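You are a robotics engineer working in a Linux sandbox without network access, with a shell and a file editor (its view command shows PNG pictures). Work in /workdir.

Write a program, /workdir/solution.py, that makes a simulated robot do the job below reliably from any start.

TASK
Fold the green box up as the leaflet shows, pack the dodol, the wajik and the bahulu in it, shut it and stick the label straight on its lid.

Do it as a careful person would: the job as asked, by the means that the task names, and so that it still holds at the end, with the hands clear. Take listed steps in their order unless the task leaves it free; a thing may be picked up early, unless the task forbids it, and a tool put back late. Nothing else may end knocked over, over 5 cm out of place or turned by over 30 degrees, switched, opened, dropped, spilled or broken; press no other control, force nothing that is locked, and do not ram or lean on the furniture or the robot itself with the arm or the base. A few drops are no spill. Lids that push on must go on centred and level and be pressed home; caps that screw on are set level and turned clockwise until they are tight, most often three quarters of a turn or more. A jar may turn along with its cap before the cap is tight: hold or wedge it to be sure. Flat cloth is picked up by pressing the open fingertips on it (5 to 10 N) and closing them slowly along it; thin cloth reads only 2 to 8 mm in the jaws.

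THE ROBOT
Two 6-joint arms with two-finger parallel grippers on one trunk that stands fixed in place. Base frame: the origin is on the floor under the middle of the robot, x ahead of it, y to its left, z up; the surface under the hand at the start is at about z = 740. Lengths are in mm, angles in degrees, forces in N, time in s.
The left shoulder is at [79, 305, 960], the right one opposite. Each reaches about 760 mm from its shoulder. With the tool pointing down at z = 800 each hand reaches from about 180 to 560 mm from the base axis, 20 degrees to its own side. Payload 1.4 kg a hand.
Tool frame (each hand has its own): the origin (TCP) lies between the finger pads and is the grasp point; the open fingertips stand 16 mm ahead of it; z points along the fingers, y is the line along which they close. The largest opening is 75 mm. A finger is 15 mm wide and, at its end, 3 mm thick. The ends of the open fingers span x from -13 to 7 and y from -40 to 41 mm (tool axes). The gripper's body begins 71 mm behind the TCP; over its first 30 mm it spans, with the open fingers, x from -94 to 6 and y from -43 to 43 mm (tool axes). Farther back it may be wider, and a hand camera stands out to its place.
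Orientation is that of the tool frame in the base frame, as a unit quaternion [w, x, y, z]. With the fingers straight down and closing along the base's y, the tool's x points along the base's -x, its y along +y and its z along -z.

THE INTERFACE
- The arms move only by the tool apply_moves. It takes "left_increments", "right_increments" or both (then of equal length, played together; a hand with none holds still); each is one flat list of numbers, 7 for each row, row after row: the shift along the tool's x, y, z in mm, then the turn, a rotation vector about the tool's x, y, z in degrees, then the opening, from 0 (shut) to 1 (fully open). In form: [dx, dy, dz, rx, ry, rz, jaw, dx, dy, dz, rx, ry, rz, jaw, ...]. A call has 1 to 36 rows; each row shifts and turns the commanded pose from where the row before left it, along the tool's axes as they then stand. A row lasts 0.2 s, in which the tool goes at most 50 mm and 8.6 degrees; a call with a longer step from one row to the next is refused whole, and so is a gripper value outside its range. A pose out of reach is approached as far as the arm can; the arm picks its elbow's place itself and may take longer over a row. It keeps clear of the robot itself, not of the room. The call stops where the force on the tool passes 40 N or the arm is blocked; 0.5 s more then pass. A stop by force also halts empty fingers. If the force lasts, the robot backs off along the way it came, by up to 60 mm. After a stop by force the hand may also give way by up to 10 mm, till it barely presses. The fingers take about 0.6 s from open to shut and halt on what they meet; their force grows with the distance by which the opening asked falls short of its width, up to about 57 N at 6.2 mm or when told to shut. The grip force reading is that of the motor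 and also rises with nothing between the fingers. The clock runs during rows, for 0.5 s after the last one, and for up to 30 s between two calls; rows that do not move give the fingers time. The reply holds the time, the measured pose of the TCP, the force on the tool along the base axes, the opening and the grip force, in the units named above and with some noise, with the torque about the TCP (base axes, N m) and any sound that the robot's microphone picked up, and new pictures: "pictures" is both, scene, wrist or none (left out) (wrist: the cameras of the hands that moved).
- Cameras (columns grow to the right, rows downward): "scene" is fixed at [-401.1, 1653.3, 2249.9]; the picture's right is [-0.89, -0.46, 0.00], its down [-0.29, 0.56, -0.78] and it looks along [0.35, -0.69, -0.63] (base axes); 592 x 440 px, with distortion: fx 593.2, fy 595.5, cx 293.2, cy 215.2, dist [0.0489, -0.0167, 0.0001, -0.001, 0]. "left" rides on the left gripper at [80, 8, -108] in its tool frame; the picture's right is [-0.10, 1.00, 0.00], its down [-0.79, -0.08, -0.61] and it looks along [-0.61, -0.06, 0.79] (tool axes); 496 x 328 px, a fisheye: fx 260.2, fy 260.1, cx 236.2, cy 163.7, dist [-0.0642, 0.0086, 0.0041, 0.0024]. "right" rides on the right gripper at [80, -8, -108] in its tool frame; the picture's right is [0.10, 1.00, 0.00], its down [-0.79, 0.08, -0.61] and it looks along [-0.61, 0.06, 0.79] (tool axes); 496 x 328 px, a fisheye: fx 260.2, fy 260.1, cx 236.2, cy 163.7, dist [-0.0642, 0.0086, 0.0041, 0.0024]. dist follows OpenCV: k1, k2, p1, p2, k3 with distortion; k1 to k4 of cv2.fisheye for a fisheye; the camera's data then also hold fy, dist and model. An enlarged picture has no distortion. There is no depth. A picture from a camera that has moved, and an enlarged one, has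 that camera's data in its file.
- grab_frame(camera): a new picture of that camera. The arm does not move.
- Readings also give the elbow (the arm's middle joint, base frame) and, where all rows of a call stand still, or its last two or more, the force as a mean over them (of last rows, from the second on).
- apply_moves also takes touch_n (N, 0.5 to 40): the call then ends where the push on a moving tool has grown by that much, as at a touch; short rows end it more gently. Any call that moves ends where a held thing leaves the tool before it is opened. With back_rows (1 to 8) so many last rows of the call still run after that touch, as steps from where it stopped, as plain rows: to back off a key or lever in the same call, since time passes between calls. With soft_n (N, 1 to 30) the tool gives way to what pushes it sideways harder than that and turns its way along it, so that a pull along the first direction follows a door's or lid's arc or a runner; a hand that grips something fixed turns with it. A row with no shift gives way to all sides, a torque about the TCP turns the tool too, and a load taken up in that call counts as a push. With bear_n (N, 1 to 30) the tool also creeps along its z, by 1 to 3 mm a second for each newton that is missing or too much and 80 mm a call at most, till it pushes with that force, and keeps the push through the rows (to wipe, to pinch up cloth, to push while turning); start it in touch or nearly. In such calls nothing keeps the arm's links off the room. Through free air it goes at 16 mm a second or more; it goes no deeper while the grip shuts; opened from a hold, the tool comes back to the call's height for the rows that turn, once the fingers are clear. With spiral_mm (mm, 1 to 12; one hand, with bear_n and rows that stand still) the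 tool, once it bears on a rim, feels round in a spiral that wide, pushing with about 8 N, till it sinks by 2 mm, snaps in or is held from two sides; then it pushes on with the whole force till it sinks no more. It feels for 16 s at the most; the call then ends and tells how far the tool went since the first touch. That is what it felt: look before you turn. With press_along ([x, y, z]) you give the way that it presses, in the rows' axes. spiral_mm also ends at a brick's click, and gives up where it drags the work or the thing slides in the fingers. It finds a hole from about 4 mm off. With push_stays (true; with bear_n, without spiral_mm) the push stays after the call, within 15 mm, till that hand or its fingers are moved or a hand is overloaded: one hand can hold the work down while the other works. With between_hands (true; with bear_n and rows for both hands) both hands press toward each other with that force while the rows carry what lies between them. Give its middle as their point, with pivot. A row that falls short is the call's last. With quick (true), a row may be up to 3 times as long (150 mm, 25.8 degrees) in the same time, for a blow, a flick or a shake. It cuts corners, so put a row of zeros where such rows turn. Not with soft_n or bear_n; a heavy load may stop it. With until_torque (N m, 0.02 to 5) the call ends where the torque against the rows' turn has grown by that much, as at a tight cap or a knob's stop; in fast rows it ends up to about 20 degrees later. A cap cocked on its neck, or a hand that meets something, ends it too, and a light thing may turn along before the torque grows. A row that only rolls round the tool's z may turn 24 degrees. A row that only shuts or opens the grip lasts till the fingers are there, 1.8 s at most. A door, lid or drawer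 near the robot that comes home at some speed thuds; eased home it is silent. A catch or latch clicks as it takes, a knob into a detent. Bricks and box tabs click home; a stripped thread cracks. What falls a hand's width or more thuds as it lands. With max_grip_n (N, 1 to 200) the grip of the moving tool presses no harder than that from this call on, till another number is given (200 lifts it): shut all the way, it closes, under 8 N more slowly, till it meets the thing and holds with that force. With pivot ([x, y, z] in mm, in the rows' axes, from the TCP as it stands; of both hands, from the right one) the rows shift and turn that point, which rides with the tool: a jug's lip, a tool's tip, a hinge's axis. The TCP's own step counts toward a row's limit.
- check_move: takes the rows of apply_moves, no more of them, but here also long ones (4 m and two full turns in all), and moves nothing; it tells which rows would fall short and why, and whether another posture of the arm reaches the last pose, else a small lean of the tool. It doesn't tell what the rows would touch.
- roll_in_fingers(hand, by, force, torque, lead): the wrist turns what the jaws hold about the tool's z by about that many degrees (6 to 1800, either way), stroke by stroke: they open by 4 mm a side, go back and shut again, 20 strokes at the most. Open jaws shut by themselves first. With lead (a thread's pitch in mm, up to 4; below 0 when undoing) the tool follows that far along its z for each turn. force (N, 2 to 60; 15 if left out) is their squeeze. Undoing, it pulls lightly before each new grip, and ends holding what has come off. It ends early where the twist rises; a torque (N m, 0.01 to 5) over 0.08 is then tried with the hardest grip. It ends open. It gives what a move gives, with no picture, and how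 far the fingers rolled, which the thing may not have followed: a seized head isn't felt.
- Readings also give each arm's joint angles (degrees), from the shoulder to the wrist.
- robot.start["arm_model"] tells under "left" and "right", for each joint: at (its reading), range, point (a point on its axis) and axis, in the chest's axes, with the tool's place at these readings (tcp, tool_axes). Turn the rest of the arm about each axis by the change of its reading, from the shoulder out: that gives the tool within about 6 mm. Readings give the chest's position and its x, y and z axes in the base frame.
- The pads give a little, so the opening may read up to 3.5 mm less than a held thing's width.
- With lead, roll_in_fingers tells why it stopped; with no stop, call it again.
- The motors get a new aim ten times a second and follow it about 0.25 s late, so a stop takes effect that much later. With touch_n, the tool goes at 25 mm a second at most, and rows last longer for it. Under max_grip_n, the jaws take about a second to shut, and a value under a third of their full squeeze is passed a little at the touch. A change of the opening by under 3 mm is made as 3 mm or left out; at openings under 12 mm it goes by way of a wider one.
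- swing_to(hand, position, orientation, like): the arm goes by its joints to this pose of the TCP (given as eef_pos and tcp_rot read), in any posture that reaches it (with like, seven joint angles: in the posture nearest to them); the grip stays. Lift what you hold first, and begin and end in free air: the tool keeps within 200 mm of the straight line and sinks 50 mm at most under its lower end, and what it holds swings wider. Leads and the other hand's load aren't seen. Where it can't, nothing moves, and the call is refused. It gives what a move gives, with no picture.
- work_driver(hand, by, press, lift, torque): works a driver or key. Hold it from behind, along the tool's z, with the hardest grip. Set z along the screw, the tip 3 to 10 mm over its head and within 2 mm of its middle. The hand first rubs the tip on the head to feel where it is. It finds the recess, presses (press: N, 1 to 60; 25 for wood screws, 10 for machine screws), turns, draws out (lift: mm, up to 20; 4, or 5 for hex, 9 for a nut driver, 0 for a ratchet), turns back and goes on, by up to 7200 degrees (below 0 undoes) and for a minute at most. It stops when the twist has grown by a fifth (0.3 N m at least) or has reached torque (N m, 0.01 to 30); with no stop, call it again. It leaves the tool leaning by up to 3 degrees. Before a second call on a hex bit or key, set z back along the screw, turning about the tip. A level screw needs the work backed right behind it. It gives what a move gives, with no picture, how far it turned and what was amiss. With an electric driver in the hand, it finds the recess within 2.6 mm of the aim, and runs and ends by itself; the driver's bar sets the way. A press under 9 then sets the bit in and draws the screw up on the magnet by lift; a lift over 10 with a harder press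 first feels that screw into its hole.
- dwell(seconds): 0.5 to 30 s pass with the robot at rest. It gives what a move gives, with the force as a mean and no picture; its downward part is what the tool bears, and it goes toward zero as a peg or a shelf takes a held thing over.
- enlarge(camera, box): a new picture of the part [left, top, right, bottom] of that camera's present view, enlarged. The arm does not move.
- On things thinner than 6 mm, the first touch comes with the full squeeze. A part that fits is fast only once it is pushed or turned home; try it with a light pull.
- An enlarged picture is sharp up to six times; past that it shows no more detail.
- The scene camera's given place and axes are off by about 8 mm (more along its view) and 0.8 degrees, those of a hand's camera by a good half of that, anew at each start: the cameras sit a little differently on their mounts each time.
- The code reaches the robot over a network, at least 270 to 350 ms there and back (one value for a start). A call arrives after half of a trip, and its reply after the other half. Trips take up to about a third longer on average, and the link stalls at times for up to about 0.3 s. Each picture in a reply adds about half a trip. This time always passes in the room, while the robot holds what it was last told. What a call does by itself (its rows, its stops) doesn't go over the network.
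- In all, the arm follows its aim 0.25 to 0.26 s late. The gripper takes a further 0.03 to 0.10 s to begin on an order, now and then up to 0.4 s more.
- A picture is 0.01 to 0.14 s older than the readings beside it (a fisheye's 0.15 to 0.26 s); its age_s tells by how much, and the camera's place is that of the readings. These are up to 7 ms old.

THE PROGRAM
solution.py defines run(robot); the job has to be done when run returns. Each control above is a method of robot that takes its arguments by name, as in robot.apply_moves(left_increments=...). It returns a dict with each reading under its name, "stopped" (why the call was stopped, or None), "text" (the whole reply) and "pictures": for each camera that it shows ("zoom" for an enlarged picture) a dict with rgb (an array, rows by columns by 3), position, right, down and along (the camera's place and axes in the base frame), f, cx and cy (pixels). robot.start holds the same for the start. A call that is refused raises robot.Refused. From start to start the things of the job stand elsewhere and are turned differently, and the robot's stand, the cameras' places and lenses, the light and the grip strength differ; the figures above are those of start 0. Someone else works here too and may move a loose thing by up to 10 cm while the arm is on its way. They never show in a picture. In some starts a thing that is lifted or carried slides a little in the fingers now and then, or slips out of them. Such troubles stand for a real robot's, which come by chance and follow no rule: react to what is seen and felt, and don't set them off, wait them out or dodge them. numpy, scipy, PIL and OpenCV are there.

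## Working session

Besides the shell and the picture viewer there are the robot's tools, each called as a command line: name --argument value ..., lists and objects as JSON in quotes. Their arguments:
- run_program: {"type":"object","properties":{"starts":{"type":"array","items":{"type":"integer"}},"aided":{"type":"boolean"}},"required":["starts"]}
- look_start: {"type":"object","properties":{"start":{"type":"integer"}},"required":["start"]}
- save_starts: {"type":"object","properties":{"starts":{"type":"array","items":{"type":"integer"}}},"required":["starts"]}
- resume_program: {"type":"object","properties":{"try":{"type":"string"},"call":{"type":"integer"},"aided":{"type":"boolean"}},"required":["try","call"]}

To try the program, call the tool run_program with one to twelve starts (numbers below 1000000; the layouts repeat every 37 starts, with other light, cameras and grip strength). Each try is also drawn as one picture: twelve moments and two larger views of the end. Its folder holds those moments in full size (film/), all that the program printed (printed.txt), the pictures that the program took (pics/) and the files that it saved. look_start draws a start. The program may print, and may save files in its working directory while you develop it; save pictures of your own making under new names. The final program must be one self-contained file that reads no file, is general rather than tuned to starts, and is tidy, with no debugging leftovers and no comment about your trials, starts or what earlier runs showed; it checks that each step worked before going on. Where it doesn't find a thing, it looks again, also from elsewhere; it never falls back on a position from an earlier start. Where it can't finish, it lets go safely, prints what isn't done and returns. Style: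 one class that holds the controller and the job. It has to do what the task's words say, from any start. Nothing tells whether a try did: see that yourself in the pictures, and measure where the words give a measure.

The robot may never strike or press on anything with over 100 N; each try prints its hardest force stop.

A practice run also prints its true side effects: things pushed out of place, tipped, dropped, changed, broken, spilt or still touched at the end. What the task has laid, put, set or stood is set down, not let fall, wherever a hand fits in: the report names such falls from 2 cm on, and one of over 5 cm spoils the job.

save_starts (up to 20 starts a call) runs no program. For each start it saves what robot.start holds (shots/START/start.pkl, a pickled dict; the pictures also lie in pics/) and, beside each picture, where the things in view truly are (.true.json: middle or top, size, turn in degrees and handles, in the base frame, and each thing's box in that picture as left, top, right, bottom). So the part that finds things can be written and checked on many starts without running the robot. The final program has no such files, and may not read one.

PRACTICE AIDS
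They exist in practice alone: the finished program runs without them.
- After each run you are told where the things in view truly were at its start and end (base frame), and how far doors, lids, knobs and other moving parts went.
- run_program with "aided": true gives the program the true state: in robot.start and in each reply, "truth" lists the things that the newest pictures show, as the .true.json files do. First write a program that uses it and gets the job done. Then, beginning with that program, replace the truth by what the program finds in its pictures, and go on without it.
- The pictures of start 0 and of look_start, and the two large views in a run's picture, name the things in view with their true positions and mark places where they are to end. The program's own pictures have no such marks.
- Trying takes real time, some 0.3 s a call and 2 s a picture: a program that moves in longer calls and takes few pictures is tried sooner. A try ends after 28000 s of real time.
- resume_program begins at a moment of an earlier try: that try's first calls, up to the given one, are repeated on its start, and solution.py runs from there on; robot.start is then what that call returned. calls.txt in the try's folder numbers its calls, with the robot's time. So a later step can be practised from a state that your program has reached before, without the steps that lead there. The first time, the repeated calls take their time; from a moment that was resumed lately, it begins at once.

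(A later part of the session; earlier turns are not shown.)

```bash
cd /workdir; cat > e51.py <<'E'
from ed import edit
edit('10_arm.py',
 ('''        """What the robot has against leading the hands through some waypoints, if anything. Nothing moves."""''',
  '''        """What the robot has against leading a hand through waypoints, with the other at the end of its own. Nothing moves."""'''),
 ('''        count, rows = min(max(map(len, orders.values())), 36), {}
        for h, order in orders.items():
            q, jaws = zip(*(order[k] for k in np.linspace(0, len(order) - 1, count).round().astype(int)))
''', '''        rows = {}
        for h, order in orders.items():
            q, jaws = zip(*(order[-1 if rows else round(k)] for k in np.linspace(0, len(order) - 1, 36)))
'''))
edit('30_plan.py',
 ("**{holder.hand: dict(press, rows=1, step=99)}", "**{holder.hand: press}"),
 (('        for h in HANDS:\n            with suppress(Snag):\n                if not self.arms[h].load:', '            aside = unit('),
  '''        for h in sorted(HANDS, key=lambda h: -self.arms[h].goal[2, 3]):
            a, other = self.arms[h], self.stance(OTHER[h])
            with suppress(Snag):
                if not a.load:
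                    self.move({h: to(force=0 * Z, jaw=max(self.width(h), 30), rows=3)}, max_grip_n=200)
                    self.resync(h)
            if a.load or (self.gap(self.stance(h)[1], self.box_slabs()) > 25 and a.goal[2, 3] > TABLE + 50):
                continue
'''))
edit('40_fold.py',
 ('''            if "out of reach" in str(snag):
''', '''            if "out of reach" in str(snag):
'''),
 ('''                steps[-1].after = self.flap_at(name, self.set_by(rest, angle, 6))
''', '''                steps[-1].after = self.flap_at(name, self.set_by(rest, angle, 6))
                if 32 < self.angles["back"] < 66:
                    steps[-1].after["back"] = min(self.angles["back"], 45)
                steps[-1].disturbs = ["back"] * (32 < self.angles["back"] < 86)
'''),
 (('        def at(a, pull):', '        leave = [at(a, 1)'),
  '''        def at(a, pull, bow=0):
            angles = {"back": a, "lid": lid + bow + (a - back) / 11 * (pull > 1)}
            angles["tuck"] = np.interp(a + 0.6 * bow, (back, back + 45, peak), (slope, slope + 14, last)) - a - angles["lid"]
            frame = self.folded(angles)["lid"][:3, :3]
            force = (0, pull, bow / 20) if bow else (0, pull * min(a / 60, 1), self.moment("back", a) / 200 * (pull > 1) + 0.2)
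            return to(self.folded(angles)["tuck"] @ grip, jaw=0, angles=angles, force=frame @ force)

        rest = self.set_by(back, peak)
        bowed = [at(back, -5, LID_BOW * t) for t in (0.25, 0.5, 0.75, 1)] * (back < 13)
'''),
 ('''                         over=[at(a, 2.5) for a in np.linspace(back, peak, 10)[1:]],
''', '''                         bow=bowed, over=[at(a, 2.5) for a in np.linspace(back, peak, 10)[2:]],
'''),
 ('''dict(over=0), {"back": rest - 12}''', '''dict(bow=2, over=0) if bowed else dict(over=0), {"back": rest - 12}'''),
 ('''        """A hand takes the tuck and draws lid and back wall up by it, like one taut strut."""''',
  '''        """A hand takes the tuck and draws lid and back wall up by it, like one taut strut.

        It first gives the lid's crease a little set, without which the lid's weight would pull the standing wall back.
        """'''),
 ('''        behind = np.minimum(balls[..., 2] / np.tan(np.radians(rest)), 168 * cos(rest) + 58 * max(cos(rest + self.angles["tuck"]), 0))
''', '''        behind = np.minimum(balls[..., 2] / np.tan(np.radians(rest - 3)), 168 * cos(rest - 3) + 58 * max(cos(rest - 3 + self.angles["tuck"]), 0))
'''),
 ('''"lid": self.angles["lid"] + max(a - 115, 0) / 6}''', '''"lid": max(self.angles["lid"], 4) + max(a - 115, 0) / 6}'''),
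 ('''(0, self.push_step, "lid", 20, 6)''', '''(0, self.push_step, "lid", 30, 6)'''),
 ('''a["back"] < 72 and a["lid"] < 2 and''', '''a["back"] < 72 and a["lid"] < 8 and'''))
edit('sim/sim.py', ("    def apply_moves(s, left_increments", "    def check_move(s, **k): s.lag(); return {}\n    def apply_moves(s, left_increments"))
edit('./dry.py', ("p=Dry(SimpleNamespace(start=st))", "p=Dry(SimpleNamespace(start=st,check_move=lambda **k:{},Refused=KeyError))"),
  ("if s.log[-1]=='liftlid': s.angles['tuck']=28", "if s.log[-1]=='liftlid': s.angles['tuck']=7\n            if s.log[-1]=='pushback': s.angles['lid']=float(os.environ.get('LID',7))"))
edit('./ckl.py', ("SimpleNamespace(start=start)", "SimpleNamespace(start=start,check_move=lambda **k:{},Refused=KeyError)"))
E
PYTHONPATH=. python3 e51.py; ./mk.sh x2; cat sim/s1.py | cut -c1-240; grep -n "stiff\|CREASE\|0\.6" sim/sim.py | cut -c1-240 | head
```

```text
"""s1.py state place stage tries"""
from tr import *
state, place, stage, n = eval(sys.argv[1]), eval(sys.argv[2]), sys.argv[3], int(sys.argv[4])
p, r = fresh(9, state, place, int(os.environ.get('SEED', 0)))
for i, k in enumerate(prog.SWEETS) if stage == 'shut_lid' else ():
    a = r.m.jnt_qposadr[r.m.body(k).jntadr[0]]; P = inv(p.offset) @ p.box @ planar((i - 1) * 54, 3, 0, 12.3); r.d.qpos[a:a + 3] = P[:3, 3] / 1e3; r.d.qpos[a + 3:a + 7] = Rotation.from_matrix(P[:3, :3]).as_quat()[[3, 0, 1, 2]]; p.note(k, p.b
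for i in range(n):
    try:
        if getattr(p, stage)(): break
    except Exception: print(traceback.format_exc()[-300:])
    print(os.environ.get('TAG'), p.robot.n, {prog.short(k): (round(p.angles[k]), round(p.now(k))) for k in list(p.panels)[1:] if abs(p.now(k) - state.get(k.replace('left ', '').replace('right ', '').replace(' ', '_'), 0)) > 3})
keep(r)
60:                x += f'<joint name="{name}" pos="{S(p.hinge / 1e3)}" axis="{S(p.axis)}" range="{-2 if name == "lid" else LIMITS[0]} {160 if name == "tuck" else LIMITS[1]}" damping=".002" armature="2e-5" stiffness=".1" solreflimit=".004 1
```

```bash
cd /workdir && ls && cat st.sh && wc -l src/*.py && ./mk.sh x2 && timeout 500 ./st.sh 22 3 2>&1 | tail -20
```

```text
an1.py
an10.py
an11.py
an12.py
an2.py
an20.py
an21.py
an22.py
an23.py
an24.py
an25.py
an26.py
an27.py
an28.py
an29.py
an3.py
an30.py
an31.py
an32.py
an4.py
an5.py
an6.py
an7.py
an8.py
an9.py
an9.txt
bgdry.sh
blk.py
cal9.pkl
ck.sh
ckl.py
cl.sh
diag.py
dr.sh
dry.py
e1.py
e10.py
e11.py
e2.py
e3.py
e4.py
e5.py
e50.py
e51.py
e6.py
e7.py
e8.py
e9.py
ed.py
ex
feas.py
lay.py
lib0.py
lib1.py
m1.py
m2.py
m3.py
m4.py
m5.py
m6.py
m6b.py
m7.py
m8.py
many.sh
maps.py
maps2.py
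mk.sh
mont.py
pics
pst.py
runs
sh.sh
shots
sim
sm.sh
smoke.py
solution.py
sq.sh
src
src_027
src_040
src_042
src_old026
src_pre_e2
st.sh
start0
stat.py
t1.py
t2.py
t3.py
t4.py
t5.py
t6.py
t7.py
t8.py
tl.sh
v
vis0.py
vw.py
why.py
#!/bin/bash
# st.sh start steps: a short stand-in run of solution.py
cd /workdir; cp solution.py /tmp/keep.py; echo "STEPS = ${2:-3}" >> solution.py; timeout 400 python3 sim/go.py $1; cp /tmp/keep.py solution.py
grep -v '  look' sim/out/run_start$1/out.txt | cut -c1-150 | tail -${3:-6}
   158 src/00_head.py
   121 src/01_const.py
   302 src/10_arm.py
   168 src/15_room.py
   457 src/20_vision.py
   173 src/25_things.py
   309 src/30_plan.py
   498 src/40_fold.py
   459 src/50_pack.py
    61 src/60_work.py
     4 src/99_run.py
  2710 total
22 robot 175 s; real 89 s; calls 71
[67] press t=160.1 | r tip[ 49.6 -86.5   2.5] err[-1.7 -2.6  0.7] F[ 4.1 -4.9 25.9] w66.2 g2 B359,-53,742,-90,0 liw=25.2 riw=26.4
[68] lift t=163.7 | r tip[ 50.7 -75.6  27.4] err[-0.5 -0.1  1.6] F[ 5.2 -8.5 23.9] w59.5 g11 B359,-54,741,-90,0 fw=47.6 liw=25.3 riw=26.4
[70] leave t=174.9 | r tip[ 50.7 -86.   67.5] err[-0.6  0.   1. ] F[-5.9  5.8 -0.9] w75.0 g0 B360,-53,741,-89,0 fw=23.4 lfe=-0.6 liw=25.2 rfe=-0.6 riw
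steps 4 fold
END Over()
[71] end t=175.0 B360,-53,741,-89,0 fw=23.4 lfe=-0.6 liw=25.2 rfe=-0.6 riw=26.4
```

```bash
cd /workdir; cat ex/x2.py; cat ex/dev.py | head -120
```

```text
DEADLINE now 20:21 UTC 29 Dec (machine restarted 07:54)
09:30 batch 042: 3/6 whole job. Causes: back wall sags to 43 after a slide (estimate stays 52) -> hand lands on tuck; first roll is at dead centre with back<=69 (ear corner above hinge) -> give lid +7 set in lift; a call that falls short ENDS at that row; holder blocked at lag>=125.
import glob
def _begin(s, job):
    c = vars(s).setdefault('count', {}); key = job.step.title
    if key.split()[0] in ('roll', 'raise', 'shut', 'lift', 'bend', 'push'): c[key] = c.get(key, 0) + (1 if key[:4] in 'roll shut' else .4)
    g = job.step.goals[job.index, 0]
    say(f"=== {job.step.title} by {job.hand} t={s.reply['t']} cost {job.cost:.0f} along {g[:3, 2] * 10} box {s.box_places[-1]}", 'to %s' % np.r_[job.way[-1, :2, 3], heading(job.way[-1])] if hasattr(job, 'way') else ''); Packer.begin(s, job)
def _play(s, job, phase, **o):
    Packer.play(s, job, phase, **o); phase = phase if isinstance(phase, str) else 'f%.0f' % phase[0]['force'][2]; s.state(phase, job.hand, *([job.holder.hand] if job.holding else []))
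    if re.search(SNAP, job.step.title + ':' + phase): zoom(s, s.where(job.hand)[:3, 3], job.step.title + ':' + phase)
def zoom(s, point, tag='', half=46):
    if SIM(s): return
    c = s.robot.start['pictures']['scene']; u, v = np.clip(project(c, carry(inv(camera_pose(c)), point)), 50, (540, 390))
    r = s.robot.enlarge(camera='scene', box=[int(u - half), int(v - half * .75), int(u + half), int(v + half * .75)])
    im = cv2.resize(r['pictures']['zoom']['rgb'][..., ::-1], (400, 300), interpolation=cv2.INTER_AREA); cv2.putText(im, f'{s.robot.n} {tag}', (4, 14), 0, .45, (0, 255, 255), 1); cv2.imwrite(f'z{s.robot.n:04d}.png', im)
Dev.begin, Dev.play = _begin, _play
SNAP = '^(roll|raise|bend|peel|lay|shut).*:(over|down|squeeze|leave|on|off|home|press|away)'
def _recover(s, e): say('SNAG', e); Packer.recover(s, e)
Dev.recover = _recover
def print(*a): pass
def SIM(p): return 'err' in vars(p.robot.r)
def _fit_mount(p, view):
    if not SIM(p): return Packer.fit_mount(p, view)
    h = view.hand; a = p.arms[h]
    a.mean[12:18] = a.learnt[12:18] = p.robot.r.err[h][12:18] + p.random.normal(0, 1, 6) * np.repeat((.08, .5), 3); a.weight[12:18, 12:18] = np.diag(np.repeat((.1, .6), 3) ** -2.)
Dev.fit_mount = _fit_mount
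def true_pose_of(p, name, z=TABLE):
    t = p.robot.truth[name]; return vars(p).get('offset', np.eye(4)) @ planar(*t['centre'][:2], t['yaw'], z)
def report_things(p):
    for name, (far, place) in [*p.things.items(), *((k, (0, p.box @ v)) for k, v in p.packed.items())]:
        key = {'feeder': 'label feeder'}.get(name, name)
        if key in p.robot.truth:
            d = inv(true_pose_of(p, key)) @ place; say(f'   thing {name} far {far:.0f} at {place[:2, 3]} {heading(place):.0f} off {d[:2, 3]} {wrap(2 * heading(d)) / 2:.1f}')
def start_up(p):
    p.get_bearings(); t = p.robot.truth['green box']; p.offset = p.box @ inv(planar(*t['centre'][:2], t['yaw']))
    say('edge', p.table_edge, 'offset', p.offset[:2, 3], heading(p.offset), 't', p.reply['t']); report_things(p)
def checkpoint(p, k):
    if SIM(p):
        v, p.views = p.views, []; log = p.robot.r.__dict__.pop('log', None)
        pickle.dump((p.__dict__ | dict(robot=None), p.robot.r, p.robot.n), open(f'ck{k}.pkl', 'wb')); p.views = v; p.robot.r.log = log
    else: pickle.dump((p.__dict__ | dict(robot=None, views=[]), p.robot.start, p.robot.truth, p.robot.n), open(f'ck{k}_call{p.robot.n}.pkl', 'wb')); p.dump()
def true_place(s):
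    M = true_pose_of(s, 'green box'); return np.r_[M[:2, 3], heading(M)]
def TN(n): return 'green box ' + {'front': 'front wall', 'back': 'back wall', 'tuck': 'tuck flap'}.get(n, n.replace('inner', 'inner wall').replace('outer', 'outer wall').replace('top', 'wall top').replace('wing', 'lid wing'))
def _inspect(s, h, after, *more):
    s.robot.lately = set(); ok = Packer.inspect(s, h, after, *more); off = wrap(s.box_places[-1] - true_place(s))
    fresh = [n for n in list(s.panels)[1:] if TN(n) in s.robot.lately]
    bad = {n: (round(s.angles[n]), round(s.now(n))) for n in fresh if 'top' not in n and abs(s.flap_angle(n) - s.now(n) - (s.now(n.replace('inner', 'top')) if 'inner' in n else 0)) > 9 + 5 * ('wing' in n or 'ear' in n)}
    if norm(off * (1, 1, 3)) > 12 and 'green box' in s.robot.lately: bad['place'] = off
    if bad or not ok: say('   INSPECT', ok, bad)
    if bad and CHEAT:
        s.angles.update({n: s.now(n) for n in fresh}); s.unsure = dict.fromkeys(s.unsure, 2.)
        if 'place' in bad: s.box_places.append(true_place(s)); s.adjust(); s.touched = True; s.look(h)
    return ok
CHEAT = False
def _anchor(s, h):
    a = s.read_pose(h); t = s.reply['t']; Packer.anchor(s, h); say('   ANCHOR', h, s.arms[h].adrift, six(inv(a) @ s.read_pose(h)), s.reply['t'] - t)
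Dev.anchor = _anchor
Dev.inspect = _inspect
def _persist(s, lack, one_try, tries):
    def f():
        s.k = vars(s).get('k', 0) + 1; checkpoint(s, s.k); say(f'steps {s.k} {lack}')
        if s.reply['t'] > LIMIT or s.k > STEPS or max([0, *vars(s).get('count', {}).values()]) > REPEAT: raise Over
        try: return one_try()
        except (Snag, Over): raise
        except Exception: say(traceback.format_exc()); s.errors = vars(s).get('errors', 0) + 1; raise Snag('error') if s.errors < 3 else Over
    Packer.persist(s, lack, f, tries)
Dev.persist = _persist
def stages(p):
    p.persist('fold', p.fold_tray, 75); say('TRAY DONE')
    for name in SWEETS: p.persist(name, lambda: p.pack(name), 12); report_things(p)
    try: p.persist('shut', p.shut_lid, 20)
    except (Snag, Over) as e:
        say('SHUT FAILED', repr(e)); p.count = {}
        if p.angles['lid'] < 70: raise
    p.persist('label', p.stick_label, 6); p.inspect('left', {'lid': 90}); say('ALL DONE')
def experiment(p, first=0):
    if not first: start_up(p); checkpoint(p, 0)
    try: stages(p)
    except (Over, Snag) as e: say('END', repr(e))
    p.state('end')
LIMIT, STEPS, REPEAT = 3600, 150, 4.3
def split(s, job, phase, **o):
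    ways = job.step.phases[phase]
    for k, w in enumerate(ways): job.step.phases[f'{phase}{k}'] = [w]; s.play(job, f'{phase}{k}', **o)

import os, pickle, re, time, traceback
np.set_printoptions(precision=1, suppress=True, linewidth=220)
START = int(re.findall(r'start(\d+)', os.getcwd() + 'start0')[0])
OUT = open('out.txt', 'w', buffering=1)
def short(k): return ''.join(w[0] for w in k.split()) if ' ' in k else k
def say(*a): __import__('builtins').print(*a, file=OUT)
class Spy:
    def __init__(s, robot):
        s.r, s.start, s.n, s.truth, s.Refused = robot, robot.start, 0, {}, robot.Refused
        s.note(robot.start)
    def note(s, r):
        s.fresh = {t['name']: t for t in r.get('truth', [])}; s.truth.update(s.fresh); vars(s).setdefault('lately', set()).update(s.fresh)
        for k, v in r.items():
            if ('sound' in k or 'heard' in k or 'micro' in k): say('   SOUND', k, v)
            if 'out of reach' in k: say('   STOPPED', k, v)
        for l in r.get('text', '').split('\n'):
            if re.search('click|thud|sound|hear|microph|crack', l): say('   TEXT', l[:200]); s.clicks = vars(s).get('clicks', 0) + ('click' in l)
        if r.get('stopped'): say('   STOPPED', r['stopped'])
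        return r
    def __getattr__(s, k):
        f = getattr(s.r, k)
        def g(**kw): s.n += 1; return s.note(f(**kw))
        return g
class Dev(Packer):
    def __init__(s, robot):
        s.views = []; super().__init__(Spy(robot))
    def now(s, n): return s.robot.truth.get('green box ' + {'front': 'front wall', 'back': 'back wall', 'tuck': 'tuck flap'}.get(n, n.replace('inner', 'inner wall').replace('outer', 'outer wall').replace('top', 'wall top').replace('wing', 'lid wing')), {}).get('now', 0.0)
    def cheat(s):
        for n in list(s.panels)[1:]: s.angles[n] = s.now(n)
    def state(s, tag, *hs):
        o = f"[{s.robot.n}] {tag} t={s.reply['t']}"
        B = s.box
        for h in hs:
            M = s.where(h); o += f" | {h[0]} tip{carry(inv(B), M[:3, 3])} err{(M[:3, 3] - s.arms[h].goal[:3, 3]) @ B[:3, :3]} F{s.reply[h + '_wrist_force'] @ B[:3, :3]} w{s.width(h)} g{s.reply.get(h + '_gripper_force', 0):.0f}"
        tr = s.robot.fresh.values()
        say(o, *[f"B{t['centre'][0]:.0f},{t['centre'][1]:.0f},{t['centre'][2]:.0f},{t['yaw']:.0f},{t['tilt']}" for t in tr if t['name'] == 'green box'],
            *[''.join(w[0] for w in t['name'].split()[2:]) + '=%.1f' % t['now'] for t in sorted(tr, key=lambda t: t['name']) if 'now' in t and abs(t['now']) > .5])
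    def look(s, h, view=None, guesses=({},)):
        view = view or s.shoot(h); t = time.time(); n = len(s.box_places)
        a0, u0, b0 = dict(s.angles), dict(s.unsure), s.box_places[-1:]; f = super().look(h, view, guesses)
        s.views.append(dict(h=h, n=s.robot.n, reply={k: v for k, v in s.reply.items() if k not in ('pictures', 'text')}, camera=view.camera, q=view.q, truth=dict(s.robot.truth), angles=a0, unsure=u0, guesses=guesses, learnt={k: s.arms[k].learnt for k in HANDS}, box=b0, balls=view.balls, fit=f and dict(eye=f.eye, normal=f.normal, pull=f.pull), place=len(s.box_places) - 1))
        say(f"  look {h} [{s.robot.n}]", 'NONE' if f is None else f"hits {f.hits} {f.share:.2f} misfit {s.looks[-1].misfit:.0f} place {s.box_places[-1]} {'NEW' * (len(s.box_places) > n)} " + ' '.join(f'{short(k)}={v:.0f}({s.now(k):.0f})~{f.doubt[k]:.1f}' for k, v in f.angles.items() if abs(v - s.now(k)) > 3 or k in guesses[0]), f'{time.time() - t:.1f}s')
        return f
    def dump(s):
        pickle.dump(dict(views=s.views, start={k: v for k, v in s.robot.start.items()}, learnt={h: s.arms[h].learnt for h in HANDS}), open('log.pkl', 'wb'))
def run(robot):
    p = Dev(robot)
    try: experiment(p)
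    except Exception: say(traceback.format_exc())
    p.dump()
def _begin(s, job):
    g = job.step.goals[job.index, 0]
    say(f"=== {job.step.title} by {job.hand} t={s.reply['t']} cost {job.cost:.0f} along {g[:3, 2] * 10} box {s.box_places[-1]}", 'to %s' % np.r_[job.way[-1, :2, 3], heading(job.way[-1])] if hasattr(job, 'way') else ''); Packer.begin(s, job)
def _play(s, job, phase, scale=1.0, **o):
    Packer.play(s, job, phase, scale, **o); s.state(f'{phase} x{scale:.2f}', job.hand, *([job.holder.hand] if job.holder else []))
Dev.begin, Dev.play = _begin, _play
def _recover(s, e): say('SNAG', e); Packer.recover(s, e)
Dev.recover = _recover
def print(*a): pass
```

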